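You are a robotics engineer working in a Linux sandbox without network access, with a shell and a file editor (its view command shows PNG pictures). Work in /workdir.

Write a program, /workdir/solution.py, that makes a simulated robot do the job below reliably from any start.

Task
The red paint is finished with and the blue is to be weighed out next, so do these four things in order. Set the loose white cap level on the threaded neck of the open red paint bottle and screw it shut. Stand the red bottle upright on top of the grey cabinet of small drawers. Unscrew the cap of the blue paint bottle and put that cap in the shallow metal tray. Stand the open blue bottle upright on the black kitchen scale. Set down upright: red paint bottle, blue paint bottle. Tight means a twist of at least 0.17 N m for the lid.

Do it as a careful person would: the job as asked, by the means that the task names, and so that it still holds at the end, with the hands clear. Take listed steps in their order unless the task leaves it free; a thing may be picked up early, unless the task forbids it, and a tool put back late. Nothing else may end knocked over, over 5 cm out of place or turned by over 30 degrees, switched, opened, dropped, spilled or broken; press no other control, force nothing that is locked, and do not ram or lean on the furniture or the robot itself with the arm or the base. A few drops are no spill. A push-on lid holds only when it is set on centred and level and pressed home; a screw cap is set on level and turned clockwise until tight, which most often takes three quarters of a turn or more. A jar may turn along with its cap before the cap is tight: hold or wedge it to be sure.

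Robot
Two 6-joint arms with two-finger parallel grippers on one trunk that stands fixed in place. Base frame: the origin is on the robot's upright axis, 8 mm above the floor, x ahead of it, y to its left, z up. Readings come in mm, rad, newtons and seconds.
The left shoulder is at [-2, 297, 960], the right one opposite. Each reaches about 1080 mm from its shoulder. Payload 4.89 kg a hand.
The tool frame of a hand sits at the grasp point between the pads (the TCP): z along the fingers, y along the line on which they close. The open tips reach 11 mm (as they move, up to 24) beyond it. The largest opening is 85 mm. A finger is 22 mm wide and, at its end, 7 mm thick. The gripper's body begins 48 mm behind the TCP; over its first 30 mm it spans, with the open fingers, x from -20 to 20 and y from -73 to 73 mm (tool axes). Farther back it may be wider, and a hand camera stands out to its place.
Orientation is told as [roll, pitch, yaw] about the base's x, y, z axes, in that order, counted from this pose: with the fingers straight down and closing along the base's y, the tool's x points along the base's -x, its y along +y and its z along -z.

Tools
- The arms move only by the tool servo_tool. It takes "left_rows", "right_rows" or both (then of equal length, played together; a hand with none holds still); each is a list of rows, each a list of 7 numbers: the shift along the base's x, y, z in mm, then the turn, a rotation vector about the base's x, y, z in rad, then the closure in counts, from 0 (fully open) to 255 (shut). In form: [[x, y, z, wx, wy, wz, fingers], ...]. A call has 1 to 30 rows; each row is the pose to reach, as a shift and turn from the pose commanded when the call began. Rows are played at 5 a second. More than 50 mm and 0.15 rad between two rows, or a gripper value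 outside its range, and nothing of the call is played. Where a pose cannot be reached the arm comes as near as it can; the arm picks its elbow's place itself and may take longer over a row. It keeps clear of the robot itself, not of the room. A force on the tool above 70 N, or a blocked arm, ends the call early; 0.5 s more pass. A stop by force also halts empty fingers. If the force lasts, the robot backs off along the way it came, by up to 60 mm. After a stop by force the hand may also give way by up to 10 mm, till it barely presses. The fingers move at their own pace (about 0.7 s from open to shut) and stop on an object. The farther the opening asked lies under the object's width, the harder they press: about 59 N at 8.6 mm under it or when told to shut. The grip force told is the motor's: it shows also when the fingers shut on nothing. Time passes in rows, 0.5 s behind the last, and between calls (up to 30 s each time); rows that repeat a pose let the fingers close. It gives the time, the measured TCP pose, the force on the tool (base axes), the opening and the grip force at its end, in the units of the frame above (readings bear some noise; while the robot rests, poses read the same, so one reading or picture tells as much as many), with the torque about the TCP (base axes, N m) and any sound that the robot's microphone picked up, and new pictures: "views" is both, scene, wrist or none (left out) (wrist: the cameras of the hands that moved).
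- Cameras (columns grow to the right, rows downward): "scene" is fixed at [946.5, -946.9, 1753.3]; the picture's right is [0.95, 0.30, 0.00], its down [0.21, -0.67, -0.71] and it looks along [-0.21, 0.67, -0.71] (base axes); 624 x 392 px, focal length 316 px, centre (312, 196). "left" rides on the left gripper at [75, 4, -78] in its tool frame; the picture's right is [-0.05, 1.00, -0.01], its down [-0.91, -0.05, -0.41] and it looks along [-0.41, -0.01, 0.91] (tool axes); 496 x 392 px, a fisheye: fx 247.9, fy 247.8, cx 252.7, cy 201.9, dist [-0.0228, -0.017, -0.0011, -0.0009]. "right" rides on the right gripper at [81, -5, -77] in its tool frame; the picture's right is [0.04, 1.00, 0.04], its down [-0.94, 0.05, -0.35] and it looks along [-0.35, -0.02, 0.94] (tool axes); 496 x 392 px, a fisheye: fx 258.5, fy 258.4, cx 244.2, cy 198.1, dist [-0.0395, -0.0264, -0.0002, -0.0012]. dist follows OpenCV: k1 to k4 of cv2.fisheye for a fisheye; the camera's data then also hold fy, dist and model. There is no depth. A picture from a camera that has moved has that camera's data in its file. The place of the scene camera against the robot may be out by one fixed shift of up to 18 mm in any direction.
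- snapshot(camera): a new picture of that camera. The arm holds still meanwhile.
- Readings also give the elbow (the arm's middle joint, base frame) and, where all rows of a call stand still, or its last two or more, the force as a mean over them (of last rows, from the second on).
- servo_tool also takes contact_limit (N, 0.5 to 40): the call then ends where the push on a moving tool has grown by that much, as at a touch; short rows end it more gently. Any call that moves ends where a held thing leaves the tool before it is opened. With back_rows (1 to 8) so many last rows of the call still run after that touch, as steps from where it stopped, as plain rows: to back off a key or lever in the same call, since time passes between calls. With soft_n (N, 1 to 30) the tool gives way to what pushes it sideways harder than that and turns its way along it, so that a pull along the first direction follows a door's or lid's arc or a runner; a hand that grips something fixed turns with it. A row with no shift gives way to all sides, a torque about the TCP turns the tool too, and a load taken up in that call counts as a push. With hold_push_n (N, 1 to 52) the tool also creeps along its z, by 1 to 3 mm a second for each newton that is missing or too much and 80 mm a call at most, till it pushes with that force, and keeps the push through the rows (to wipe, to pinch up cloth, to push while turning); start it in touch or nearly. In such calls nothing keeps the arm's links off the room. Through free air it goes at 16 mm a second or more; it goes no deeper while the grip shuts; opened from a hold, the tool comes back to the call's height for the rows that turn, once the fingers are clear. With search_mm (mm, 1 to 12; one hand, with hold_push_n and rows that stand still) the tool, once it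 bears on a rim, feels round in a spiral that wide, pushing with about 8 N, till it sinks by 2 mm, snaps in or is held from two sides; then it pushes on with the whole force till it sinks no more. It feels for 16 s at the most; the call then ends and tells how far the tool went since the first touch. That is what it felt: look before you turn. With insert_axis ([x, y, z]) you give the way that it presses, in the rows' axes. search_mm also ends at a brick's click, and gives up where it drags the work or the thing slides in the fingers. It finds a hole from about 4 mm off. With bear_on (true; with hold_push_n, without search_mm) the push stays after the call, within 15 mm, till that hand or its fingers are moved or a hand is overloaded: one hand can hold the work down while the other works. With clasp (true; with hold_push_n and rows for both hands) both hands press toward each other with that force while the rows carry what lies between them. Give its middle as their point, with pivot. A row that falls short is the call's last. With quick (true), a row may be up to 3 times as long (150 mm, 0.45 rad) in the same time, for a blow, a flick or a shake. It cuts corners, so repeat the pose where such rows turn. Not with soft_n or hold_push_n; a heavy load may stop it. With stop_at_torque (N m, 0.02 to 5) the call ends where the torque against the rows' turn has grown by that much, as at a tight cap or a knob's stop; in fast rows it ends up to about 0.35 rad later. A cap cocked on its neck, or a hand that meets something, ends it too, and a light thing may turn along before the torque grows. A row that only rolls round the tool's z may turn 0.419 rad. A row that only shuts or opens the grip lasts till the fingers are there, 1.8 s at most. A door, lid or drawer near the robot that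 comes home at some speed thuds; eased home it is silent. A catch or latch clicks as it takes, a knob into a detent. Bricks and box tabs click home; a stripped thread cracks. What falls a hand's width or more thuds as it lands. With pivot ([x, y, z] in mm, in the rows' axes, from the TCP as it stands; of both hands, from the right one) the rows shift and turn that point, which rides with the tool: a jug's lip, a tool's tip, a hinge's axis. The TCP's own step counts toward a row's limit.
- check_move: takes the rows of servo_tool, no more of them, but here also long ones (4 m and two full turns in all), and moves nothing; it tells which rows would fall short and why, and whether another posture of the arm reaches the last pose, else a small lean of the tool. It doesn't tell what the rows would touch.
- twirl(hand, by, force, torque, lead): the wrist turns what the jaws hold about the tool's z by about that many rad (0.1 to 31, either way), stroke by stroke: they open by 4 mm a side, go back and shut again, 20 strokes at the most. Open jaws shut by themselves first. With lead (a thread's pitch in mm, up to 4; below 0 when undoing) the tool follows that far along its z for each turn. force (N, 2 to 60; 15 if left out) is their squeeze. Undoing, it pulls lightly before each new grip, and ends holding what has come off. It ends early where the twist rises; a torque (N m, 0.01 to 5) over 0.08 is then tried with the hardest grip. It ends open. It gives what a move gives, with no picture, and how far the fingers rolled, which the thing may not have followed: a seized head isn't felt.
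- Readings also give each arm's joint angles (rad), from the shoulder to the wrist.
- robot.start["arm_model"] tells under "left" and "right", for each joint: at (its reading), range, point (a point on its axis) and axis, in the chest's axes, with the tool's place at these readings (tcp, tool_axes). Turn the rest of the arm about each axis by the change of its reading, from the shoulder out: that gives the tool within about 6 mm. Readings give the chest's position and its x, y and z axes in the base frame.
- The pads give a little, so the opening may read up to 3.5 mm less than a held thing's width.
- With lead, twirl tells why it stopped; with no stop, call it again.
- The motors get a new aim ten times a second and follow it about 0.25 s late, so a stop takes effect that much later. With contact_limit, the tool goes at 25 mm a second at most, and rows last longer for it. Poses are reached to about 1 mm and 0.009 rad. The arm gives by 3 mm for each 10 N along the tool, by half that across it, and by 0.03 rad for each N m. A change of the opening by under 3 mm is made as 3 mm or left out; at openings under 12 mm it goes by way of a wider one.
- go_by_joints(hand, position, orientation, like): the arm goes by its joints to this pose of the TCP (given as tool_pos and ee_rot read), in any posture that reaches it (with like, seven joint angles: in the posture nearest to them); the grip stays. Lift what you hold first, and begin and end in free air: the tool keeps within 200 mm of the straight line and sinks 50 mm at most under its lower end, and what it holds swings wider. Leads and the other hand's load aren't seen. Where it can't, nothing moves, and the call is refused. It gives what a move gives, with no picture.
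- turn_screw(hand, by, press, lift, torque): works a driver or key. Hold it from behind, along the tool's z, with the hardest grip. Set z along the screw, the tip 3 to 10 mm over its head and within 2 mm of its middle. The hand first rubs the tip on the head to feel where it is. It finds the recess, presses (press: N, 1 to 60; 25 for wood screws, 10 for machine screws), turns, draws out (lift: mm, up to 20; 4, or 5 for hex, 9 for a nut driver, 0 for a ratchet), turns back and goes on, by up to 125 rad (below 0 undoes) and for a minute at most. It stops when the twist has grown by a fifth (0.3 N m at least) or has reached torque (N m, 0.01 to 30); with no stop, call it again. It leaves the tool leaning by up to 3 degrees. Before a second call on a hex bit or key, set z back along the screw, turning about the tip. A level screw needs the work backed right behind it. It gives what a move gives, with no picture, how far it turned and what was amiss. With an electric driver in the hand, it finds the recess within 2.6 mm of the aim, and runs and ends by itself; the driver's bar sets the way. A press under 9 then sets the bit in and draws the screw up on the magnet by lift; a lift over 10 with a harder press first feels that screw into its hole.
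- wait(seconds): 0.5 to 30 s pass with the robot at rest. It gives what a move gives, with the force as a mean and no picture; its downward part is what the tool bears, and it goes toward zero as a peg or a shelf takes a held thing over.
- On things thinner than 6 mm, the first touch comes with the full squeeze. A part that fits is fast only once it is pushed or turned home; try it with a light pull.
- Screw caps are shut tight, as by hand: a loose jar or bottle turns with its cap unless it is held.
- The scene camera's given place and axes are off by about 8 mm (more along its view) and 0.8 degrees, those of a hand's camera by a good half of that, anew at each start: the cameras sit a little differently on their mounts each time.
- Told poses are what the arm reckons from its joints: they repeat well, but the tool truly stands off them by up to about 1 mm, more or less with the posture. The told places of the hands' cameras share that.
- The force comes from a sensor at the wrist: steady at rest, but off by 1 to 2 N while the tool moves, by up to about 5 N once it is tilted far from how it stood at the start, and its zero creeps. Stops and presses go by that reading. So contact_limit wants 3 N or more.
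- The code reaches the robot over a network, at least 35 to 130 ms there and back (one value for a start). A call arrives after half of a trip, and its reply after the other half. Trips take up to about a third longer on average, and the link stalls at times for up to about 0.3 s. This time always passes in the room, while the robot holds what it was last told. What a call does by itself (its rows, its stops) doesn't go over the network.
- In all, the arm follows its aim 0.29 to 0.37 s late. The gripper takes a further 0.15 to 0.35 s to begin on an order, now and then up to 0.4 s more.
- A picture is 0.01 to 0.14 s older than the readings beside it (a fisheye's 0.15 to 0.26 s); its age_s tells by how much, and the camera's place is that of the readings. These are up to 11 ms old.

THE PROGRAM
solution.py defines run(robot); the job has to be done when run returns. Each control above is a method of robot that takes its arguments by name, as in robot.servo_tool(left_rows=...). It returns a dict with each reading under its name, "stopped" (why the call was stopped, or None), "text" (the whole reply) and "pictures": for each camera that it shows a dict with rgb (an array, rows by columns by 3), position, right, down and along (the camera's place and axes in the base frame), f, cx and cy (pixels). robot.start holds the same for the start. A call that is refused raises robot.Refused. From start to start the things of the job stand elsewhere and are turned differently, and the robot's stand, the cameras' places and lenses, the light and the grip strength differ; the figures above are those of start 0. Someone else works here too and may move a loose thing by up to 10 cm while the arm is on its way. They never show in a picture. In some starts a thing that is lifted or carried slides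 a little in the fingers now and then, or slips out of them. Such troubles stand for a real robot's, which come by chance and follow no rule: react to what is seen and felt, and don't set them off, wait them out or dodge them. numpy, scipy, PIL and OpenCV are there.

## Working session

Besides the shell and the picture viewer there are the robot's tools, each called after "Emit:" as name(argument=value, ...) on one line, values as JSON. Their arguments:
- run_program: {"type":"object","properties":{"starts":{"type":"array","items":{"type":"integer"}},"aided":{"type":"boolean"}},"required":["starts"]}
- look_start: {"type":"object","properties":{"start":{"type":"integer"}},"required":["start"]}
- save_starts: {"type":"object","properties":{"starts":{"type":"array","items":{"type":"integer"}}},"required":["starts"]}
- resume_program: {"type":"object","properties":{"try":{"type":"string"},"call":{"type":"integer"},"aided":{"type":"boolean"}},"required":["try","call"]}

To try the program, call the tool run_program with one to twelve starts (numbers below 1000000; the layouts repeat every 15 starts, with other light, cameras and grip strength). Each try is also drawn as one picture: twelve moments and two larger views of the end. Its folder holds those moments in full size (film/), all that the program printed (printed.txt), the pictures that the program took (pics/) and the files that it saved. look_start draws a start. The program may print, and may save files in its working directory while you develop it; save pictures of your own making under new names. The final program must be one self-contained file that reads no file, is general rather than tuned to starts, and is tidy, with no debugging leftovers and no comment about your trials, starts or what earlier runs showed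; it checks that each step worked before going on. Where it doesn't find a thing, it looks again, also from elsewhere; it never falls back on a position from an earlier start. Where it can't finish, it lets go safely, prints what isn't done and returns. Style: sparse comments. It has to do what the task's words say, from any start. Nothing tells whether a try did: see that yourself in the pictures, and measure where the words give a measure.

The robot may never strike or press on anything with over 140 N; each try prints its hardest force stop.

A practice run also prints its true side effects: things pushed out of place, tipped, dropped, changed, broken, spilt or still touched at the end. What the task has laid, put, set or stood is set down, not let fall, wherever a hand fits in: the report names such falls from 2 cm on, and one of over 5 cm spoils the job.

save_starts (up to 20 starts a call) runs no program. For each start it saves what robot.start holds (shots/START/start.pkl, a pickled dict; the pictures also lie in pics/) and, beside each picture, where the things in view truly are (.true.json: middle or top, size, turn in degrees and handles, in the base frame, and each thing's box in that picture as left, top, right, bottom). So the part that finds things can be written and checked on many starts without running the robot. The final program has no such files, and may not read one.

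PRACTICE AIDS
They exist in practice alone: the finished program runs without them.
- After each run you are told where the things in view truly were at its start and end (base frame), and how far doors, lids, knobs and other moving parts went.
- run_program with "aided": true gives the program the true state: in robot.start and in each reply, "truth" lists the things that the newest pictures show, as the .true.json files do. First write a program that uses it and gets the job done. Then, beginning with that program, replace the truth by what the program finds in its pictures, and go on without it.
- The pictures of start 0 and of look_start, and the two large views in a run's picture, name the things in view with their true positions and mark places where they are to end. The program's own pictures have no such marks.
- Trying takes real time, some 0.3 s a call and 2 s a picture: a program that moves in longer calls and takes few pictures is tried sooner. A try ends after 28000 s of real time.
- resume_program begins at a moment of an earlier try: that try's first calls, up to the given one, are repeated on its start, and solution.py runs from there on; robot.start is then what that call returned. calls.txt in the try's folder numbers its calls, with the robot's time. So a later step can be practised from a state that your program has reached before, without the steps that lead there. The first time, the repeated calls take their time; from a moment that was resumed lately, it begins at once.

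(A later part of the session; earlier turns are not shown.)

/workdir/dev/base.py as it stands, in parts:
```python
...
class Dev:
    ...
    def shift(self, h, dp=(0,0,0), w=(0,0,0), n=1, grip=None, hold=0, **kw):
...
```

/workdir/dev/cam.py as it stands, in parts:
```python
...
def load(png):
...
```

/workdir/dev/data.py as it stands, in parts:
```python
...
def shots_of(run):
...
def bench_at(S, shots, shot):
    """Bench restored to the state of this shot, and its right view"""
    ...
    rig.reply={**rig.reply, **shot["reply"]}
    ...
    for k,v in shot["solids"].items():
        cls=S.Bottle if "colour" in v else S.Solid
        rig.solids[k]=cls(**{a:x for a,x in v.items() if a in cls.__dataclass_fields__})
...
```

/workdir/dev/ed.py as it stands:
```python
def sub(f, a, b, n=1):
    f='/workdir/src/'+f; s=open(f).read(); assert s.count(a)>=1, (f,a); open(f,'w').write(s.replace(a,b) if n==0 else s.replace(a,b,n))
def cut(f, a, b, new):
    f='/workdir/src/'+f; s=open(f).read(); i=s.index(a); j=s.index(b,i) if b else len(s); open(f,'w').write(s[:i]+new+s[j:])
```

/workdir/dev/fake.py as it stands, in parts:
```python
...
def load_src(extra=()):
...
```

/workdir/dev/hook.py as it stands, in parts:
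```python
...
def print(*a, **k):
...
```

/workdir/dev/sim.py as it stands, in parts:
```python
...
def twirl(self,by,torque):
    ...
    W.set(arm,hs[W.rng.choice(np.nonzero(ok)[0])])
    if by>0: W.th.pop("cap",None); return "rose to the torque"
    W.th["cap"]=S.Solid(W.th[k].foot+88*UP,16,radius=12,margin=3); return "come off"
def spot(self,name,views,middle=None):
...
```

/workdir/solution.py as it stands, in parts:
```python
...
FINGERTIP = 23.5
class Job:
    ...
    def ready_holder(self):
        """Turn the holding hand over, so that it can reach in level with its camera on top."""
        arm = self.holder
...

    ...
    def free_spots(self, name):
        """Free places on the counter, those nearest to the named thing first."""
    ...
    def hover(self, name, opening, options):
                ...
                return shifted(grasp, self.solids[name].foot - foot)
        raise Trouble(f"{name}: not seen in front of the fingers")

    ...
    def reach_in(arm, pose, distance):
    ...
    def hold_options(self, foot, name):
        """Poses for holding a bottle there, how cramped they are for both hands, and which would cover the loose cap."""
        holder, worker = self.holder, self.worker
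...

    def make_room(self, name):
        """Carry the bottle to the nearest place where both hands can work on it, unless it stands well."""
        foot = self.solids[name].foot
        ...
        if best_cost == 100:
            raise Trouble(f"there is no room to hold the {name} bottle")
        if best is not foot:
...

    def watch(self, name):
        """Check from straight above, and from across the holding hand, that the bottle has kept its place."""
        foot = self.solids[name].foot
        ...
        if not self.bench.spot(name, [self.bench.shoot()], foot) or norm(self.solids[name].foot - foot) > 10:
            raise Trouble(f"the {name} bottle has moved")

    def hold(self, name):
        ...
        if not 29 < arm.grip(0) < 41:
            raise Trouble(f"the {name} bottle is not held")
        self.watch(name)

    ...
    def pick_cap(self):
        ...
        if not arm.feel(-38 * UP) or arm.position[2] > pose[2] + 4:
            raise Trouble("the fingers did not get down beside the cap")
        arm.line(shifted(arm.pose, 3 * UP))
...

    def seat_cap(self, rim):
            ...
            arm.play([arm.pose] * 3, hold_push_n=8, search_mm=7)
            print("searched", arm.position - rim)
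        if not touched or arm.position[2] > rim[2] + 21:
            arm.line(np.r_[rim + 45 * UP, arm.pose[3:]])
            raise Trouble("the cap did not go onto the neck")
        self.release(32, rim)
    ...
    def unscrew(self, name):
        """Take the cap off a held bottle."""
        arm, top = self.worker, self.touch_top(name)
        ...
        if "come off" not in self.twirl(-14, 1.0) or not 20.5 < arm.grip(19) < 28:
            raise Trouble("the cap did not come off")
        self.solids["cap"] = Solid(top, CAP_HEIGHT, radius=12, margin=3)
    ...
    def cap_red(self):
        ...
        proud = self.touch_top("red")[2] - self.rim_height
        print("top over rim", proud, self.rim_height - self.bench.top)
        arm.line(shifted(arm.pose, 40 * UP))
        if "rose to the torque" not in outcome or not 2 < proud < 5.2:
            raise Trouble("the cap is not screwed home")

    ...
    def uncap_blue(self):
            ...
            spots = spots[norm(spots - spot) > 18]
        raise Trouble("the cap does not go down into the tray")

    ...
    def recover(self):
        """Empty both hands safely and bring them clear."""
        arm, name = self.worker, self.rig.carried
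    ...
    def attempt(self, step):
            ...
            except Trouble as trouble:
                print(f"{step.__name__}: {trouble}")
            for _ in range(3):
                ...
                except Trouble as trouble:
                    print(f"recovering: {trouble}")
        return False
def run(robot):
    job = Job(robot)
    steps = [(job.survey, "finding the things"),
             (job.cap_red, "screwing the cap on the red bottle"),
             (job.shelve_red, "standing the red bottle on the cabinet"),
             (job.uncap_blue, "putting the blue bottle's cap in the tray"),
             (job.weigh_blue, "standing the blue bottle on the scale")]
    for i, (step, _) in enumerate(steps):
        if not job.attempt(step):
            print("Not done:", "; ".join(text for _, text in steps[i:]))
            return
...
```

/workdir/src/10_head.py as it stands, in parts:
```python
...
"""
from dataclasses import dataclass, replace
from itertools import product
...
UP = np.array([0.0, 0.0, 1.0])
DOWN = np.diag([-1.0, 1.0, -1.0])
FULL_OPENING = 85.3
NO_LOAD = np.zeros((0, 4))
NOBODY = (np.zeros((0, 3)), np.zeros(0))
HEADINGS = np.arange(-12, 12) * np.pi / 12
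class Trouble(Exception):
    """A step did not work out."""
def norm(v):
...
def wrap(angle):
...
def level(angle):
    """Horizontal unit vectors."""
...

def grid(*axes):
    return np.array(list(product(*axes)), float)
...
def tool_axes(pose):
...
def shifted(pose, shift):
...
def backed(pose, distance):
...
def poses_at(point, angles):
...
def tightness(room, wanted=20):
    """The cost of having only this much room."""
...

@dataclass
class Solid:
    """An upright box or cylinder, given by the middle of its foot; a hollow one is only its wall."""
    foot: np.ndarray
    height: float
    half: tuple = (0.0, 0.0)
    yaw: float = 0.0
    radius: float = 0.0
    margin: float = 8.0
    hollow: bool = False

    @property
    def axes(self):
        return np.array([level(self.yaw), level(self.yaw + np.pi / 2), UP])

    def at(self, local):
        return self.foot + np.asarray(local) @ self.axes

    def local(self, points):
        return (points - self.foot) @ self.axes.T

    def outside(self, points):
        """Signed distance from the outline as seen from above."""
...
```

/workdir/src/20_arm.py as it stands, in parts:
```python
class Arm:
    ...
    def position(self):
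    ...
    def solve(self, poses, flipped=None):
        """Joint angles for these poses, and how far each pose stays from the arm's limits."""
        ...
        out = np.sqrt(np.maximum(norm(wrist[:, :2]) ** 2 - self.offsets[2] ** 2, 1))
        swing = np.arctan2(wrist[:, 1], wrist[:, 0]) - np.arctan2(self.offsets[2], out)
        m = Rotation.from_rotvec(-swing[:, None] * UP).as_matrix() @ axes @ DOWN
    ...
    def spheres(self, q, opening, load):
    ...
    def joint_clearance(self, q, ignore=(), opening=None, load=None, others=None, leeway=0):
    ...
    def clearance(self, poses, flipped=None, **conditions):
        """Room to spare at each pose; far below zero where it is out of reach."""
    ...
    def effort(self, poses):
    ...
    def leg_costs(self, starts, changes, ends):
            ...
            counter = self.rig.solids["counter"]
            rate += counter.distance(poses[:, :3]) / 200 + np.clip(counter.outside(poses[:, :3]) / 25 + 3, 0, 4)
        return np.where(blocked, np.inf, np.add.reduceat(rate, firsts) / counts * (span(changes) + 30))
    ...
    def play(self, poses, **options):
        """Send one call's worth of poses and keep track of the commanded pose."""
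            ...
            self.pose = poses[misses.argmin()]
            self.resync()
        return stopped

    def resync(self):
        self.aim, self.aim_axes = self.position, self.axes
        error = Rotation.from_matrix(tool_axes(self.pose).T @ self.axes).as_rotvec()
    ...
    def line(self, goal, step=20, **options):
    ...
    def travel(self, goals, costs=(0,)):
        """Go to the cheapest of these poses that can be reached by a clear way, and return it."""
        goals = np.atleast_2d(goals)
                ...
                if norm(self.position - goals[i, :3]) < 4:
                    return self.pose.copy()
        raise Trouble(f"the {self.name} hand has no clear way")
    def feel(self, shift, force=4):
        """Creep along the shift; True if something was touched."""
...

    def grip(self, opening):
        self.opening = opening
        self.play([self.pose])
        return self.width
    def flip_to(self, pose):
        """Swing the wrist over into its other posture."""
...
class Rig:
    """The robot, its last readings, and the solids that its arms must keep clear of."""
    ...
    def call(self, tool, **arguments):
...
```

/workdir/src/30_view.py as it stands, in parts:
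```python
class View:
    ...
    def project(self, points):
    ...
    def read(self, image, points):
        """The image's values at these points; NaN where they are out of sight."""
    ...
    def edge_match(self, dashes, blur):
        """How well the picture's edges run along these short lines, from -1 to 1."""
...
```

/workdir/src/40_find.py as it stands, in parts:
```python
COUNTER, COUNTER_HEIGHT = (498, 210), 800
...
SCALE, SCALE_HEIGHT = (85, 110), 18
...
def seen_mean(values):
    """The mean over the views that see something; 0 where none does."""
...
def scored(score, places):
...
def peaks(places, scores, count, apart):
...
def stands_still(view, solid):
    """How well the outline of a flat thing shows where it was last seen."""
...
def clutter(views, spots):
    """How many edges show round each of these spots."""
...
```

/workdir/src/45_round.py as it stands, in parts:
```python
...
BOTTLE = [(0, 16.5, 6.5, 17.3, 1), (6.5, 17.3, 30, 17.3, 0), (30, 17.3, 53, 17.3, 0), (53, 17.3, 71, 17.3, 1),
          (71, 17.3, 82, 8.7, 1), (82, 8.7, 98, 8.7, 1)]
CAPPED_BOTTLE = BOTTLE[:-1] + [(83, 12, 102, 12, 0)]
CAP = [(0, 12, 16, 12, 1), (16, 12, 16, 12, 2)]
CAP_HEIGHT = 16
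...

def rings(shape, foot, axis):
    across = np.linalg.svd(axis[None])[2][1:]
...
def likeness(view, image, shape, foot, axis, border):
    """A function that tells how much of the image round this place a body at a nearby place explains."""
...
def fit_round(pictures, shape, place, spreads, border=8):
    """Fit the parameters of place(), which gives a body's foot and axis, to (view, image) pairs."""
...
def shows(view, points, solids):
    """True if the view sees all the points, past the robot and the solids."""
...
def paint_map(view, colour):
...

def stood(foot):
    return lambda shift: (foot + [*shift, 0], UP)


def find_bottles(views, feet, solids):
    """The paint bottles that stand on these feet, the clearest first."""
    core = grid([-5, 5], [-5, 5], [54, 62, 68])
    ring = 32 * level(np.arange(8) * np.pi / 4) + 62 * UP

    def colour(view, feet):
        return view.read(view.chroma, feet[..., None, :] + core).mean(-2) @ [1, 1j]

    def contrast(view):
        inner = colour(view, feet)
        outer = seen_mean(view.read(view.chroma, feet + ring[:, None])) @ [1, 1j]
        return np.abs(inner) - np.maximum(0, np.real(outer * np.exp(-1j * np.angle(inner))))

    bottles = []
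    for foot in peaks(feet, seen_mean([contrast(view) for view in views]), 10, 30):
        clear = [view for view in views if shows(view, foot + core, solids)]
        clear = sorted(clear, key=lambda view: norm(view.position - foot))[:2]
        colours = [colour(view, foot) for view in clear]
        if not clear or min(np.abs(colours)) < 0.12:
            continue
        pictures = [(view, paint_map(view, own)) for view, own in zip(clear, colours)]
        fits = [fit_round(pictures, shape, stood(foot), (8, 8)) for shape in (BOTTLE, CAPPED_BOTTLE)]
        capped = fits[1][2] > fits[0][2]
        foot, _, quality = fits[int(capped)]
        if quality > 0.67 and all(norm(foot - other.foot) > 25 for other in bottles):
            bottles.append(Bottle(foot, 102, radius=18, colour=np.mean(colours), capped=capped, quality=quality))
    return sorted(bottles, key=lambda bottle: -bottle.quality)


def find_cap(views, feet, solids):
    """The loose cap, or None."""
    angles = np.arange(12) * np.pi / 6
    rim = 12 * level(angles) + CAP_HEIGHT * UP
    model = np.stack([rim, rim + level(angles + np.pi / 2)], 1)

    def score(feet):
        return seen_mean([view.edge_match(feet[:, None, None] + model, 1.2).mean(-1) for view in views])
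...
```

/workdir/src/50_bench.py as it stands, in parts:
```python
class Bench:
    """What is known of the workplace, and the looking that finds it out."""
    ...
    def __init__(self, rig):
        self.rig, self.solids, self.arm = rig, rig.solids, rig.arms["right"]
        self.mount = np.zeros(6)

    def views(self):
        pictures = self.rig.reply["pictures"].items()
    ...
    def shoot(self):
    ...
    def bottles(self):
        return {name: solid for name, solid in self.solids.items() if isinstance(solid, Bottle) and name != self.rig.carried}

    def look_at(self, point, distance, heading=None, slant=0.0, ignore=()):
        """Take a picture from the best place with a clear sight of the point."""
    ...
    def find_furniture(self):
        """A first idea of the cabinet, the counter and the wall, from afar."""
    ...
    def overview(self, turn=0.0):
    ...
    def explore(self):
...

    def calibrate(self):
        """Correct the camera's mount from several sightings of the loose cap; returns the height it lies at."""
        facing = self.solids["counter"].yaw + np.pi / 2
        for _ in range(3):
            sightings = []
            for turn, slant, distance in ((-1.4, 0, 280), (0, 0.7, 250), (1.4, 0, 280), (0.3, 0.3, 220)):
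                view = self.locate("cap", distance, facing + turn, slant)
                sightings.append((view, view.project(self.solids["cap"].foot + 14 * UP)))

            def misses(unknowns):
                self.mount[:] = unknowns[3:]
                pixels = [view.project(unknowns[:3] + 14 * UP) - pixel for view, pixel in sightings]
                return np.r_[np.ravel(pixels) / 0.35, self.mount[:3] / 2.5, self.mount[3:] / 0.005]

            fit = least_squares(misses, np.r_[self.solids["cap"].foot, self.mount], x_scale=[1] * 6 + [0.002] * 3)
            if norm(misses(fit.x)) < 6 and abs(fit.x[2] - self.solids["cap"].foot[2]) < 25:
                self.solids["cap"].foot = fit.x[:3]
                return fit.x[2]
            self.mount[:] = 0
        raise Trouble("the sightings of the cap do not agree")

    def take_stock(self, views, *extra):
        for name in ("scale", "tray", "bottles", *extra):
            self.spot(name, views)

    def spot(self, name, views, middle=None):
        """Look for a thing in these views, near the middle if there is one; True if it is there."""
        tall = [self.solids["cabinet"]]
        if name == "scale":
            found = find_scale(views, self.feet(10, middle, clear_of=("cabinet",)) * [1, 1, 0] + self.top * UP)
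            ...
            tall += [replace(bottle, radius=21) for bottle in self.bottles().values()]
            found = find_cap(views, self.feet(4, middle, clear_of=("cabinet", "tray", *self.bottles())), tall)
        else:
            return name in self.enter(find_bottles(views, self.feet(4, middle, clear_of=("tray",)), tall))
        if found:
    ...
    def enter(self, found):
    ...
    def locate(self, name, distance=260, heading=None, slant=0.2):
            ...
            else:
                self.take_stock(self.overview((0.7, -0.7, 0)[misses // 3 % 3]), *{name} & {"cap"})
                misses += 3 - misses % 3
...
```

View /workdir/tmp/m.png

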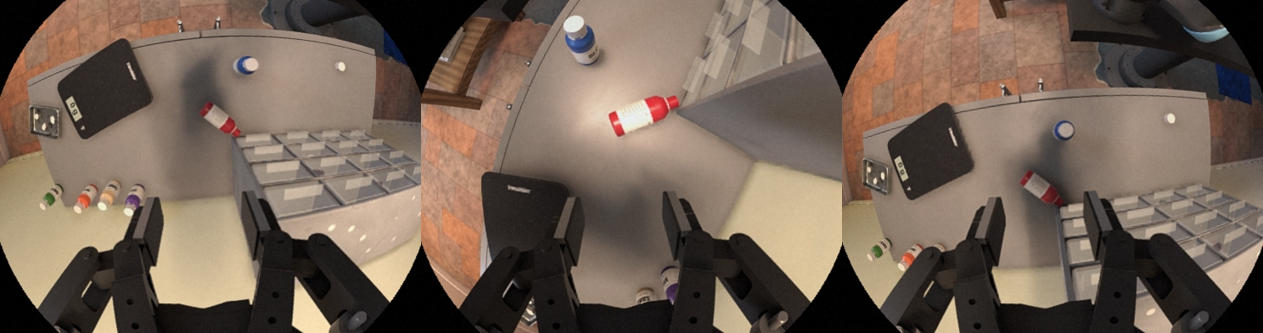

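```bash
cd /workdir/dev; python3 - <<'EOF'
from ed import *
sub('10_head.py','from dataclasses import dataclass, replace','from dataclasses import dataclass, field, replace')
sub('10_head.py','def grid(','''def bearing(vector):
    return np.arctan2(vector[..., 1], vector[..., 0])


def grid(''')
cut('45_round.py','@dataclass\nclass Bottle','def rings(','''@dataclass
class Round(Solid):
    """A bottle or a cap; up is where its own top points."""
    up: np.ndarray = field(default_factory=UP.copy)
    quality: float = 0.0
    colour: complex = 0
    capped: bool = False

    @classmethod
    def posed(cls, shape, base, up, **traits):
        length, radius = shape[-1][2], np.ceil(max(part[1] for part in shape))
        if up[2]:
            return cls(base, length, radius=radius, up=up, **traits)
        middle = base + length / 2 * up
        return cls(middle - radius * UP, 2 * radius, (max(length / 2 - radius, 2), 0), bearing(up), radius, up=up, **traits)

    @property
    def hue(self):
        return np.degrees(np.angle(self.colour))


''')
cut('45_round.py','def stood(',None,'''def stood(foot):
    return lambda shift: (foot + [*shift, 0], UP)


def laid(point, height, yaw):
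    """Places for a lying body whose axis passes the point at this height above its base."""
    def place(shift):
        up = level(yaw + shift[2] / 25)
        return point + [*shift[:2], 0] - height * up, up
    return place


def fit_lying(pictures, shape, point, height, border=8):
    def rough(place):
        return sum(likeness(view, image, shape, *place(np.zeros(3)), border)(*place(np.zeros(3))) for view, image in pictures)

    return fit_round(pictures, shape, max((laid(point, height, yaw) for yaw in HEADINGS[::2]), key=rough), (5, 5, 5), border)


def find_bottles(views, feet, solids, fallen):
    """The paint bottles on these feet, the clearest first; lying ones too if one has fallen."""
    core = grid([-5, 5], [-5, 5], [-7, 0, 7])
    ring = 32 * level(np.arange(8) * np.pi / 4)

    def colour(view, points):
        return view.read(view.chroma, points[..., None, :] + core).mean(-2) @ [1, 1j]

    def contrast(view, points):
        inner = colour(view, points)
        outer = seen_mean(view.read(view.chroma, points + ring[:, None])) @ [1, 1j]
        return np.abs(inner) - np.maximum(0, np.real(outer * np.exp(-1j * np.angle(inner))))

    fits = []
    for lying in range(1 + fallen):
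        points = feet + (18 if lying else 62) * UP
        for point in peaks(points, seen_mean([contrast(view, points) for view in views]), 10, 30):
            clear = [view for view in views if shows(view, point + core, solids)]
            clear = sorted(clear, key=lambda view: norm(view.position - point))[:2]
            colours = [colour(view, point) for view in clear]
            if not clear or min(np.abs(colours)) < 0.12:
                continue
            pictures = [(view, paint_map(view, own)) for view, own in zip(clear, colours)]
            for shape in (BOTTLE, CAPPED_BOTTLE):
                base, up, quality = (fit_lying(pictures, shape, point, 64) if lying
                                     else fit_round(pictures, shape, stood(point - 62 * UP), (8, 8)))
                bottle = Round.posed(shape, base, up, quality=quality, colour=np.mean(colours), capped=shape is CAPPED_BOTTLE)
                fits.append((bottle, base + 62 * up, clear[0].position))
    bottles = []
    for bottle, paint, eye in sorted(fits, key=lambda fit: -fit[0].quality):
        sight = (paint - eye) / norm(paint - eye)
        if bottle.quality > 0.67 and all(norm(np.cross(other - paint, sight)) > 20 for _, other in bottles):
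            bottles.append((bottle, paint))
    return [bottle for bottle, _ in bottles]


def find_cap(views, feet, solids, fallen):
    """The loose cap, or None."""
    angles = np.arange(12) * np.pi / 6
    rim = 12 * level(angles) + CAP_HEIGHT * UP
    model = np.stack([rim, rim + level(angles + np.pi / 2)], 1)

    def score(feet):
        return seen_mean([view.edge_match(feet[:, None, None] + model, 1.2).mean(-1) for view in views])

    caps = []
    for foot in peaks(feet, scored(score, feet), 8, 15):
        clear = [view for view in views if shows(view, foot + rim, solids)]
        if not clear:
            continue
        view = min(clear, key=lambda view: norm(view.position - foot))
        fits = [fit_round([(view, view.shade)], CAP, stood(foot), (8, 8), 5)]
        if fallen:
            fits.append(fit_lying([(view, view.shade)], CAP, foot + 12 * UP, 8, 5))
        base, up, quality = max(fits, key=lambda fit: fit[2])
        cap = Round.posed(CAP, base, up, margin=3)
        inner, outer = (view.read(view.shade, cap.foot + rim * [k, k, 1]).mean(-1) for k in (0.6, 1.35))
        contrast = np.median(np.nan_to_num(inner - outer))
        cap.quality = quality - 0.27 * min(contrast, 1)
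        if contrast > 0 and cap.quality > 0.6:
            caps.append(cap)
    return max(caps, key=lambda cap: cap.quality, default=None)
''')
sub('50_bench.py','''        self.mount = np.zeros(6)
''','''        self.mount = np.zeros(6)
        self.fallen = set()
''')
sub('50_bench.py','if isinstance(solid, Bottle) and name != self.rig.carried}','if isinstance(solid, Round) and name not in ("cap", self.rig.carried)}')
sub('50_bench.py','*self.bottles())), tall)','*self.bottles())), tall, name in self.fallen)')
sub('50_bench.py','''            return name in self.enter(find_bottles(views, self.feet(4, middle, clear_of=("tray",)), tall))''',
'''            feet = self.feet(4, middle, clear_of=("tray",))
            return name in self.enter(find_bottles(views, feet, tall, bool(self.fallen - {"cap"})))''')
sub('50_bench.py','''    def look_at(''','''    def free_spots(self, name, room=45):
        """Free places on the counter, those nearest to the named thing first."""
        feet = self.feet(25)
        feet = feet[self.solids["counter"].outside(feet) < -60]
        for other, solid in self.solids.items():
            if other not in (name, "counter"):
                feet = feet[solid.outside(feet) > room]
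        return feet[np.argsort(norm(feet - self.solids[name].foot))]

    def touch(self, points, doubt, ignore=()):
        """Feel for the surface at one of these points with shut fingers; returns its height."""
        arm = self.arm
        poses = np.vstack([poses_at(point + (FINGERTIP + doubt) * UP, grid(HEADINGS, [0], [0])) for point in points])
        arm.grip(0)
        arm.travel(poses, tightness(arm.clearance(poses, ignore=("counter", *ignore))) + 0.3 * arm.effort(poses))
        if not arm.feel(-2 * doubt * UP):
            raise Trouble("nothing was felt under the fingers")
        height = arm.position[2] - FINGERTIP
        arm.line(shifted(arm.pose, 15 * UP))
        return height

    def look_at(''')
cut('50_bench.py','    def calibrate(','    def take_stock','''    def calibrate(self):
        """Correct the camera's mount from sightings of the loose cap and a touch beside it; returns the counter's height."""
        facing = self.solids["counter"].yaw + np.pi / 2
        self.locate("cap")
        spots = self.free_spots("cap")
        height = self.touch(spots[self.solids["cap"].outside(spots) > 35][:5], 35)
        for name in self.solids.keys() - {"shelf", "mast", "counter"}:
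            self.solids[name].foot[2] += height - self.top
        self.solids["counter"].foot[2] = height - COUNTER_HEIGHT
        for _ in range(3):
            sightings = []
            for turn, slant, distance in ((-1.4, 0, 280), (0, 0.7, 250), (1.4, 0, 280), (0.3, 0.3, 220)):
                view = self.locate("cap", distance, facing + turn, slant)
                sightings.append((view, view.project(self.solids["cap"].foot + 14 * UP)))
            foot = self.solids["cap"].foot

            def misses(unknowns):
                self.mount[:] = unknowns[3:]
                pixels = [view.project(foot + unknowns[:3] + 14 * UP) - pixel for view, pixel in sightings]
                return np.r_[np.ravel(pixels) / 0.35, unknowns[2] / 0.7, self.mount[:3] / 2.5, self.mount[3:] / 0.005]

            fit = least_squares(misses, np.zeros(9), x_scale=[1] * 6 + [0.002] * 3)
            if norm(misses(fit.x)) < 7:
                foot[:2] += fit.x[:2]
                return height
            self.mount[:] = 0
        raise Trouble("the sightings of the cap do not agree")

''')
sub('50_bench.py','''                self.take_stock(self.overview((0.7''','''                if misses > 3:
                    self.fallen.add(name)
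                self.take_stock(self.overview((0.7''')
sub('10_head.py','FULL_OPENING = 85.3\n','FULL_OPENING, FINGERTIP = 85.3, 23.5\n')
sub('20_arm.py','''by a clear way, and return it."""''','''by a clear way; returns which it was."""''')
sub('20_arm.py','                    return self.pose.copy()','                    return i')
sub('20_arm.py','counter.distance(poses[:, :3]) / 200','counter.distance(poses[:, :3]) / 70')
sub('20_arm.py','''            self.resync()
        return stopped
''','''            self.resync()
        if self.load.size and self.empty:
            raise Trouble("the load has slipped out of the fingers")
        return stopped
''')
sub('20_arm.py','''    @property
    def joints(''','''    @property
    def empty(self):
        return self.width < self.opening + 1.2

    @property
    def joints(''')
sub('20_arm.py','''    def grip(self''','''    def reach_in(self, pose, distance):
        self.line(backed(pose, distance))
        if self.feel(pose[:3] - self.pose[:3], 5) and norm(pose[:3] - self.position) > 4:
            self.line(backed(self.pose, distance))
            raise Trouble(f"something is in the way of the {self.name} hand")

    def grip(self''')
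sub('20_arm.py','''        self.opening = opening
        self.play([self.pose])''','''        if opening != self.opening:
            self.opening = opening
            self.play([self.pose])''')
sub('20_arm.py','np.arctan2(wrist[:, 1], wrist[:, 0])','bearing(wrist)')
EOF
cat > ../src/55_carry.py <<'EOF'
GRIP_HEIGHT, STAND_OFF = 66, 110


@dataclass
class Grasp:
    """A pose for taking a thing, the point of it that it is to rest on, and the lean for setting it down."""
    pose: np.ndarray
    foot: np.ndarray
    end_lean: float

    def stances(self, feet):
        """The poses that set the thing down on these feet."""
        angles = grid(HEADINGS, [self.end_lean], [self.pose[5]])
        offsets = tool_axes(poses_at(self.foot, angles)) @ ((self.foot - self.pose[:3]) @ tool_axes(self.pose))
        return np.vstack([poses_at(foot - offsets, angles) for foot in feet])


class Carrier:
    """Picks bottles and caps up and sets them down with the hand that looks."""

    def __init__(self, bench):
        self.bench, self.rig, self.solids, self.arm = bench, bench.rig, bench.solids, bench.arm
        self.grasp = None

    def cramp(self, name, poses, ignore=(), others=None):
        """The cost of coming in along the fingers to each pose, and of lifting from it."""
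        stops = ((6 * UP, 0, 7), (25 * UP, 0, 7), (0, STAND_OFF / 2, 0), (0, STAND_OFF, 0))
        conditions = dict(ignore=(name, *ignore), opening=2 * self.solids[name].radius + 18, load=NO_LOAD, others=others)
        return sum(tightness(self.arm.clearance(backed(shifted(poses, rise), back), leeway=leeway, **conditions))
                   for rise, back, leeway in stops) / 2

    @staticmethod
    def bottle_grasps(foot, lean=0.45, roll=0):
        return poses_at(foot + GRIP_HEIGHT * UP, grid(HEADINGS, [lean], [roll]))

    @staticmethod
    def low_grasps(foot, headings=HEADINGS, lean=0, roll=0, offset=0):
        """Poses with the fingertips just above what a low thing lies on."""
        tips = foot + level(headings) * (4 * np.sin(lean) - offset) + (2.5 + 11 * abs(np.sin(lean))) * UP
        return backed(poses_at(tips, np.c_[headings, np.tile([lean, roll], (len(tips), 1))]), FINGERTIP)

    def pick(self, name, options):
        """Stand off from the cheapest grasp till the thing is seen to keep still there, then take it."""
        arm, blind = self.arm, []
        size = 2 * self.solids[name].radius
        arm.grip(size + 18)
        for _ in range(5):
            known = self.solids[name]
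            grasps, costs = zip(*options(known))
            poses = np.array([grasp.pose for grasp in grasps])
            costs += 0.05 * arm.effort(poses) + sum(3 * (np.abs(wrap(poses[:, 3] - heading)) < 0.8) for heading in blind)
            chosen = arm.travel(backed(poses, STAND_OFF), costs)
            if not self.bench.spot(name, [self.bench.shoot()], known.foot):
                blind.append(poses[chosen, 3])
                self.bench.locate(name)
            elif norm(self.solids[name].foot - known.foot) < 8 and self.solids[name].up @ known.up > 0.95:
                break
            if abs(self.solids[name].up[2]) != abs(known.up[2]):
                raise Trouble(f"{name}: it lies otherwise than it seemed to")
        else:
            raise Trouble(f"{name}: not seen in front of the fingers")
        grasp = list(options(self.solids[name]))[chosen][0]
        arm.reach_in(grasp.pose, 55)
        if abs(arm.grip(size - 5) - size) > 4.5 or arm.empty:
            raise Trouble(f"{name}: not in the fingers")
        self.lift(name, grasp)

    def lift(self, name, grasp):
        thing, arm = self.solids[name], self.arm
        middle = thing.foot + thing.height / 2 * UP
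        centres = middle + np.outer([-1, 0, 1], thing.up) * max(thing.half[0], thing.height / 2 - thing.radius)
        self.rig.carried, self.grasp = name, grasp
        arm.load = np.c_[(centres - arm.pose[:3]) @ tool_axes(arm.pose), np.full(3, thing.radius)]
        arm.line(shifted(arm.pose, 18 * UP))

    def release(self, foot, spare=18):
        thing = self.solids[self.rig.carried]
        thing.foot, thing.up = foot, (tool_axes(self.arm.pose) @ tool_axes(self.grasp.pose).T @ thing.up).round(2)
        self.rig.carried, self.arm.load = None, NO_LOAD
        self.arm.grip(2 * thing.radius + spare)

    def put(self, name, feet, support=None, later=lambda poses: 0):
        arm = self.arm
        poses, feet = self.grasp.stances(feet), np.repeat(feet, len(HEADINGS), 0)
        costs = self.cramp(name, poses) + 0.1 * arm.effort(poses) + norm(feet - feet[0]) / 100 + later(poses)
        chosen = arm.travel(shifted(poses, 25 * UP), costs)
        view = self.bench.shoot()
        if support and stands_still(view, self.solids[support]) < 0.15:
            raise Trouble(f"the {support} has moved")
        if not arm.feel(-33 * UP):
            raise Trouble(f"{name}: nothing was felt under it")
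        self.release(feet[chosen])
        arm.line(backed(poses[chosen], STAND_OFF))
        if not self.bench.spot(name, [self.bench.shoot()], feet[chosen]):
            self.bench.locate(name)
        if norm(self.solids[name].foot - feet[chosen]) > 20:
            raise Trouble(f"{name}: not where it was put")

    def move_bottle(self, name, feet, support=None):
        def options(bottle):
            for lean, roll in product((0.45, 0.25, 0.65, 0.85), (0, np.pi)):
                poses = self.bottle_grasps(bottle.foot, lean, roll)
                ends = Grasp(poses[0], bottle.foot, lean).stances(feet)
                spins = np.abs(self.arm.solve(poses)[0][:, 5, None] - self.arm.solve(ends)[0][:, 5])
                costs = self.cramp(name, poses) + (self.cramp(name, ends) + 0.15 * spins).min(1) + abs(lean - 0.45) + roll / 4
                yield from zip((Grasp(pose, bottle.foot, lean) for pose in poses), costs)

        self.pick(name, options)
        self.put(name, feet, support)
        if self.solids[name].up[2] < 1:
            raise Trouble(f"the {name} bottle does not stand")

    def pick_cap(self):
        def options(cap):
            poses = self.low_grasps(cap.foot)
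            return zip((Grasp(pose, cap.foot, 0) for pose in poses), self.cramp("cap", poses))

        self.pick("cap", options)

    def tip_up(self, name):
        """Give a fallen thing a quarter turn; where it lies too cramped for that, lay it somewhere roomier."""
        feet = self.bench.free_spots(name, 60)[:60:5]
        offset = 0 if name == "cap" else 13

        def options(thing):
            headings = HEADINGS if thing.up[2] else bearing(-thing.up[None])
            reach = thing.radius if thing.up[2] else CAP_HEIGHT / 2 if name == "cap" else thing.half[0] + thing.radius
            for lean, roll in product(np.arange(-0.6, 1, 0.19), (0, np.pi)):
                poses = self.low_grasps(thing.foot, headings, lean, roll, offset)
                costs = self.cramp(name, poses)
                turned = [Grasp(pose, thing.foot + thing.height / 2 * UP + reach * level(pose[3]), lean - np.pi / 2) for pose in poses]
                yield from zip(turned, costs + self.cramp(name, turned[0].stances(feet)).min() + 1000 * (lean < 0))
                yield from zip((Grasp(pose, thing.foot, lean) for pose in poses), costs + 8 + abs(lean))

        def later(poses):
            spots = np.repeat(feet, len(HEADINGS), 0)
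            return np.min([self.cramp(name, self.low_grasps(spots, poses[:, 3], *angles, offset))
                           for angles in ((0.54, 0), (0.73, np.pi))], 0) * (self.grasp.end_lean == self.grasp.pose[4])

        self.pick(name, options)
        self.put(name, feet, later=later)

    def stand_up(self, name):
        """Find the thing, and stand it up if it has fallen over."""
        self.bench.locate(name)
        for _ in range(6):
            if self.solids[name].up[2] == 1:
                self.bench.fallen.discard(name)
                return
            self.tip_up(name)
        raise Trouble(f"{name}: it cannot be stood up")
EOF
cat > ../src/60_job.py <<'EOF'
HOLD_HEIGHT = 58
CAP_GRIP = 10


class Job:
    def __init__(self, robot):
        self.rig = Rig(robot)
        self.bench, self.solids = Bench(self.rig), self.rig.solids
        self.carrier = Carrier(self.bench)
        self.holder, self.worker = self.rig.arms["left"], self.rig.arms["right"]
        self.rim_height = None

    # Holding a bottle while its cap is turned

    def ready_holder(self):
        """Turn the holding hand over, so that it can reach in level with its camera on top."""
        arm = self.holder
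        arm.opening = 70
        arm.travel(np.array([330, 250, 1300, 0, 0, 0.0]))
        gates = grid([330, 370, 410], [60, 100], [1200, 1250], [-0.9], [1.42], [np.pi])
        swings = np.linspace(arm.joints, arm.solve(gates, flipped=True)[0], 20)
        room = arm.joint_clearance(swings.reshape(-1, 6)).reshape(20, -1).min(0)
        arm.flip_to(gates[np.minimum(room, arm.clearance(gates, flipped=True) + 50).argmax()])

    def let_go(self):
        arm = self.holder
        if arm.opening < 70:
            arm.grip(70)
            arm.line(backed(arm.pose, 70))
        rests = grid([250, 320, 390], [200, 280, 360, 440], [1150, 1300], [-0.3, 0.2, 0.7], [0.9, 1.42, 2.0], [np.pi])
        costs = tightness(arm.clearance(rests), 30) - self.solids["counter"].outside(rests[:, :3]) / 200
        arm.travel(rests, costs + 0.1 * arm.effort(rests))

    def hold_options(self, foot, name):
        """Poses for holding a bottle there, how cramped they are for both hands, and which would cover the loose cap."""
        holder, worker = self.holder, self.worker
        poses = poses_at(foot + HOLD_HEIGHT * UP, grid(HEADINGS, [np.pi / 2 - 0.06], [np.pi]))
        turning = np.vstack([poses_at(foot + z * UP, grid(HEADINGS[1::2], [0], [0])) for z in (110, 150)])
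        room = np.min([holder.clearance(backed(poses, back), ignore=(name, "cap", "counter"), opening=70, others=NOBODY)
                       for back in (0, 35, 70)], 0)
        costs, covers = tightness(room), np.zeros(len(poses), bool)
        for i in np.nonzero(costs < 100)[0]:
            centres, radii = holder.spheres(holder.solve(poses[i:i + 1])[0], 70, NO_LOAD)
            links = centres[0, :17], radii[:17]
            costs[i] += tightness(np.sort(worker.clearance(turning, others=links, ignore=(name,), opening=40))[2])
            if costs[i] < 100 and "cap" in self.solids and self.rig.carried != "cap":
                held = np.vstack([centres[0], foot + [[0], [40], [80]] * UP]), np.r_[radii, 25, 25, 25]
                fetching = self.carrier.low_grasps(self.solids["cap"].foot)
                covers[i] = np.sort(self.carrier.cramp("cap", fetching, (name,), held))[2] > 2
        return poses, costs + 0.9 * covers, covers

    def make_room(self, name):
        """Carry the bottle to the nearest place where both hands can work on it, unless it stands well."""
        foot = self.solids[name].foot
        best, best_cost = foot, min(100, self.hold_options(foot, name)[1].min() - 1)
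        for spot in self.bench.free_spots(name):
            cost = norm(spot - foot) / 400
            if cost < best_cost and norm(spot - self.holder.base) < 950:
                cost += self.hold_options(spot, name)[1].min()
                if cost < best_cost:
                    cost += self.carrier.cramp(name, self.carrier.bottle_grasps(spot)).min()
                if cost < best_cost:
                    best, best_cost = spot, cost
        if best_cost == 100:
            raise Trouble(f"there is no room to hold the {name} bottle")
        if best is not foot:
            self.carrier.move_bottle(name, [best])
        self.watch(name)

    def watch(self, name):
        """Check from straight above, and from across the holding hand, that the bottle has kept its place."""
        foot = self.solids[name].foot
        holds, costs, _ = self.hold_options(foot, name)
        poses = poses_at(foot + 190 * UP, grid(HEADINGS, [0], [0]))
        facing = np.abs(wrap(HEADINGS - holds[costs.argmin(), 3] - np.pi))
        self.worker.travel(poses, tightness(self.worker.clearance(poses)) + facing + 0.15 * self.worker.effort(poses))
        if not self.bench.spot(name, [self.bench.shoot()], foot) or norm(self.solids[name].foot - foot) > 10:
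            raise Trouble(f"the {name} bottle has moved")

    def hold(self, name):
        arm = self.holder
        poses, costs, _ = self.hold_options(self.solids[name].foot, name)
        pose = poses[arm.travel(backed(poses, 70), costs + 0.05 * arm.effort(poses))]
        self.watch(name)
        arm.reach_in(np.r_[self.solids[name].foot + HOLD_HEIGHT * UP, pose[3:]], 55)
        if not 29 < arm.grip(0) < 41:
            raise Trouble(f"the {name} bottle is not held")
        self.watch(name)

    # Caps

    def touch_top(self, name):
        foot = self.solids[name].foot
        return self.bench.touch([foot + 102 * UP], 16, (name,))

    def twirl(self, by, torque):
        arm = self.worker
        reply = self.rig.call("twirl", hand=arm.name, by=by, force=30, lead=4.0 if by > 0 else -4.0, torque=torque)
        arm.resync()
        arm.opening = arm.width
        return reply["stopped"] or ""

    def unscrew(self, name):
        """Take the cap off a held bottle."""
        arm, top = self.worker, self.touch_top(name)
        arm.grip(42)
        if arm.feel((top + CAP_GRIP - arm.pose[2]) * UP, 5):
            raise Trouble("the fingers did not get down beside the cap")
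        if "come off" not in self.twirl(-14, 1.0) or not 20.5 < arm.grip(19) < 28:
            raise Trouble("the cap did not come off")
        foot = arm.pose[:3] - (CAP_GRIP + CAP_HEIGHT) * UP
        self.solids["cap"] = Round.posed(CAP, foot, UP, margin=3)
        self.carrier.lift("cap", Grasp(arm.pose, foot, 0))

    def seat_cap(self, rim):
        """Slip the cap over the neck, feeling round for it if the cap comes down on the rim."""
        arm = self.worker
        poses = poses_at(rim + 45 * UP, grid(HEADINGS, [0], [0]))
        arm.travel(poses, tightness(arm.clearance(poses, ignore=("red",))) + 0.3 * arm.effort(poses))
        self.bench.shoot()
        touched = arm.feel(-33 * UP)
        print("seat", touched, arm.position - rim)
        if touched and arm.position[2] > rim[2] + 21:
            arm.play([arm.pose] * 3, hold_push_n=8, search_mm=7)
            print("searched", arm.position - rim)
        if not touched or arm.position[2] > rim[2] + 21:
            arm.line(np.r_[rim + 45 * UP, arm.pose[3:]])
            raise Trouble("the cap did not go onto the neck")
        self.carrier.release(rim, 8)
        del self.solids["cap"]

    def tray_poses(self, spots, busy):
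        """Poses, as upright as the reach allows, that put the cap down on these spots; their spots and their costs."""
        arm, options = self.worker, []
        for lean in np.arange(0, 1.25, 0.15):
            angles = grid(HEADINGS, [lean], HEADINGS[::2] if lean else [0])
            places = np.repeat(spots, len(angles), 0)
            poses = backed(np.c_[places + 12 * np.sin(lean) * UP, np.tile(angles, (len(spots), 1))], CAP_GRIP + CAP_HEIGHT)
            room = np.min([arm.clearance(shifted(poses, z * UP), opening=31, load=NO_LOAD) for z in (0, 20, 45)], 0)
            places, poses, room = places[room > 0], poses[room > 0], room[room > 0]
            if len(poses):
                fingers = sum(busy(places + side * tool_axes(poses)[:, :, 1] * [1, 1, 0]) for side in (-18, 18))
                costs = tightness(room, 8) + 3 * lean + 0.1 * arm.effort(poses) + busy(places) + fingers / 6
                options.append((poses, places, costs))
                if costs.min() < 3 * lean + 1.2:
                    break
        if not options:
            raise Trouble("the tray is out of reach")
        return [np.concatenate(part) for part in zip(*options)]

    def lay_in_tray(self, views):
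        arm, tray = self.worker, self.solids["tray"]
        spots = tray.at(grid(np.arange(-36, 37, 12), np.arange(-18, 19, 12), [3]))
        least, usual = np.percentile(clutter(views, spots), [0, 50])
        for allowed in (6, 6, 15):
            poses, places, costs = self.tray_poses(spots, lambda spots: (clutter(views, spots) - least) / (usual - least))
            chosen = arm.travel(shifted(poses, 45 * UP), costs)
            if stands_still(self.bench.shoot(), tray) < 0.12:
                raise Trouble("the tray has moved")
            if not arm.feel(-55 * UP):
                raise Trouble("the tray was not felt")
            print("tray at", arm.position[2] - poses[chosen, 2], arm.pose[3:])
            if arm.position[2] < poses[chosen, 2] + allowed:
                self.carrier.release(places[chosen], 7)
            arm.line(shifted(poses[chosen], 45 * UP))
            if not self.rig.carried:
                self.bench.shoot()
                del self.solids["cap"]
                return
            spots = spots[norm(spots - places[chosen]) > 18]
        raise Trouble("the cap does not go down into the tray")

    # The steps

    def survey(self):
        self.bench.find_furniture()
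        if not self.holder.flipped:
            self.ready_holder()
        self.let_go()
        self.bench.explore()

    def cap_red(self):
        arm = self.worker
        if "cap" in self.bench.fallen:
            self.carrier.stand_up("cap")
        self.carrier.stand_up("red")
        self.make_room("red")
        top = self.touch_top("red")
        self.rim_height = self.rim_height or top
        capped = top > self.rim_height + 2
        _, costs, covers = self.hold_options(self.solids["red"].foot, "red")
        if covers[costs.argmin()] and not capped:
            self.carrier.pick_cap()
        self.watch("red")
        self.hold("red")
        if capped:
            self.unscrew("red")
        elif not self.rig.carried:
            self.carrier.pick_cap()
        self.seat_cap(np.r_[self.solids["red"].foot[:2], self.rim_height])
        outcome = self.twirl(12, 0.32)
        arm.grip(42)
        arm.line(shifted(arm.pose, 30 * UP))
        proud = self.touch_top("red") - self.rim_height
        print("top over rim", proud, self.rim_height - self.bench.top)
        arm.line(shifted(arm.pose, 40 * UP))
        if "rose to the torque" not in outcome or not 2 < proud < 5.2:
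            raise Trouble("the cap is not screwed home")

    def shelve_red(self):
        cabinet = self.solids["cabinet"]
        self.let_go()
        self.carrier.stand_up("red")
        if cabinet.outside(self.solids["red"].foot) > -30:
            self.carrier.move_bottle("red", cabinet.at(grid([0, -50, 50, -100, 100], [-10], [cabinet.height])))

    def uncap_blue(self):
        facing = self.solids["counter"].yaw + np.pi / 2
        views = [self.bench.locate("tray", 260, facing + turn, 0.45) for turn in (0, -1.5)]
        self.bench.spot("tray", views, self.solids["tray"].foot)
        self.carrier.stand_up("blue")
        if self.solids["blue"].capped:
            self.make_room("blue")
            self.hold("blue")
            self.unscrew("blue")
        else:
            self.carrier.stand_up("cap")
            self.carrier.pick_cap()
        self.lay_in_tray(views)

    def weigh_blue(self):
        self.let_go()
        self.carrier.stand_up("blue")
        self.bench.locate("scale", 420)
        pan = self.solids["scale"].at([0, 18, SCALE_HEIGHT])
        if norm(self.solids["blue"].foot - pan) > 35:
            self.carrier.move_bottle("blue", [pan], "scale")

    def recover(self):
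        """Empty both hands safely and bring them clear."""
        arm, name = self.worker, self.rig.carried
        if name:
            self.solids[name].foot = np.r_[arm.position[:2], self.bench.top]
            if arm.empty:
                self.rig.carried, arm.load = None, NO_LOAD
                self.bench.fallen.add(name)
            else:
                self.carrier.put(name, self.bench.free_spots(name)[:40:4])
        arm.grip(max(arm.width, min(arm.width + 20, 60)))
        if arm.clearance(arm.pose[None]) < 15:
            arm.line(backed(arm.pose, 70))
        if "counter" in self.solids and self.holder.flipped:
            self.let_go()
            self.bench.take_stock(self.bench.overview(), *self.bench.fallen & {"cap"})

    def attempt(self, step):
        for _ in range(5):
            try:
                step()
                return True
            except Trouble as trouble:
                print(f"{step.__name__}: {trouble}")
            for _ in range(3):
                try:
                    self.recover()
                    break
                except Trouble as trouble:
                    print(f"recovering: {trouble}")
        return False


def run(robot):
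    job = Job(robot)
    steps = [(job.survey, "finding the things"),
             (job.cap_red, "screwing the cap on the red bottle"),
             (job.shelve_red, "standing the red bottle on the cabinet"),
             (job.uncap_blue, "putting the blue bottle's cap in the tray"),
             (job.weigh_blue, "standing the blue bottle on the scale")]
    for i, (step, _) in enumerate(steps):
        if not job.attempt(step):
            print("Not done:", "; ".join(text for _, text in steps[i:]))
            return
    print("Done.")
EOF
sed -i 's/cls=S.Bottle if "colour" in v else S.Solid/cls=S.Round if "colour" in v or k=="cap" else S.Solid/' data.py
cat > t_fall.py <<'EOF'
from data import *
import time
S=load_src()
sh=shots_of("017_start5")
for s in sh:
    if 28<s["n"]<62:
        b,v=bench_at(S,sh,s); t=time.time()
        f=S.find_bottles([v],b.feet(4,np.array([525,-646,0]),clear_of=("tray",)),[b.solids["cabinet"]],True)
        print(s["n"],[(x.foot.round().tolist(),round(np.degrees(x.yaw)),x.up[2],x.capped,round(x.hue),round(x.quality,2)) for x in f],round(time.time()-t,1))
EOF
python3 t_fall.py | sed 's/np.float64//g'
```

```text
32 [([406.0, -599.0, 807.0], 0, (1.0), True, -137, (0.95)), ([527.0, -644.0, 807.0], 50, (0.0), False, -5, (0.89)), ([522.0, -676.0, 807.0], 125, (0.0), True, -159, (0.81))] 1.3
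34 [([407.0, -598.0, 807.0], 0, (1.0), True, -136, (0.92)), ([543.0, -612.0, 807.0], -90, (0.0), True, -5, (0.69))] 0.6
36 [([406.0, -597.0, 807.0], 0, (1.0), True, -136, (0.97)), ([517.0, -637.0, 807.0], -68, (0.0), True, -159, (0.75)), ([553.0, -613.0, 807.0], -129, (0.0), True, -5, (0.72)), ([496.0, -704.0, 807.0], 0, (1.0), True, -6, (0.7))] 1.4
38 [([406.0, -598.0, 807.0], 0, (1.0), True, -136, (0.94)), ([535.0, -614.0, 807.0], -66, (0.0), True, -1, (0.71))] 1.2
40 [] 1.1
42 [([406.0, -599.0, 807.0], 0, (1.0), True, -137, (0.95)), ([526.0, -643.0, 807.0], 50, (0.0), False, -5, (0.87)), ([523.0, -675.0, 807.0], 130, (0.0), True, -158, (0.8))] 1.0
44 [([406.0, -597.0, 807.0], 0, (1.0), True, -135, (0.89))] 1.2
46 [([406.0, -596.0, 807.0], 0, (1.0), True, -136, (0.96)), ([509.0, -671.0, 807.0], -154, (0.0), True, -6, (0.79)), ([516.0, -636.0, 807.0], -64, (0.0), True, -152, (0.78)), ([554.0, -613.0, 807.0], -134, (0.0), True, -6, (0.67))] 1.1
48 [([406.0, -598.0, 807.0], 0, (1.0), True, -136, (0.95))] 1.7
50 [([525.0, -643.0, 807.0], 49, (0.0), False, -4, (0.86)), ([405.0, -598.0, 807.0], 0, (1.0), True, -140, (0.81)), ([526.0, -670.0, 807.0], 135, (0.0), True, -156, (0.71))] 1.1
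53 [([405.0, -600.0, 807.0], 0, (1.0), True, -136, (0.93)), ([500.0, -687.0, 807.0], 100, (0.0), True, -1, (0.88)), ([526.0, -645.0, 807.0], 50, (0.0), False, -5, (0.88))] 0.8
55 [([406.0, -598.0, 807.0], 0, (1.0), True, -137, (0.92)), ([541.0, -612.0, 807.0], -88, (0.0), True, -5, (0.7))] 1.0
57 [([400.0, -614.0, 807.0], -68, (0.0), True, -136, (0.93)), ([553.0, -613.0, 807.0], -128, (0.0), True, -5, (0.73)), ([496.0, -704.0, 807.0], 0, (1.0), True, -6, (0.71)), ([530.0, -642.0, 807.0], -150, (0.0), True, -161, (0.7))] 1.0
59 [([406.0, -598.0, 807.0], 0, (1.0), True, -138, (0.93)), ([529.0, -666.0, 807.0], 136, (0.0), True, -157, (0.72))] 1.7
61 [([406.0, -599.0, 807.0], 0, (1.0), True, -136, (0.93)), ([526.0, -644.0, 807.0], 49, (0.0), False, -6, (0.93))] 1.2
```

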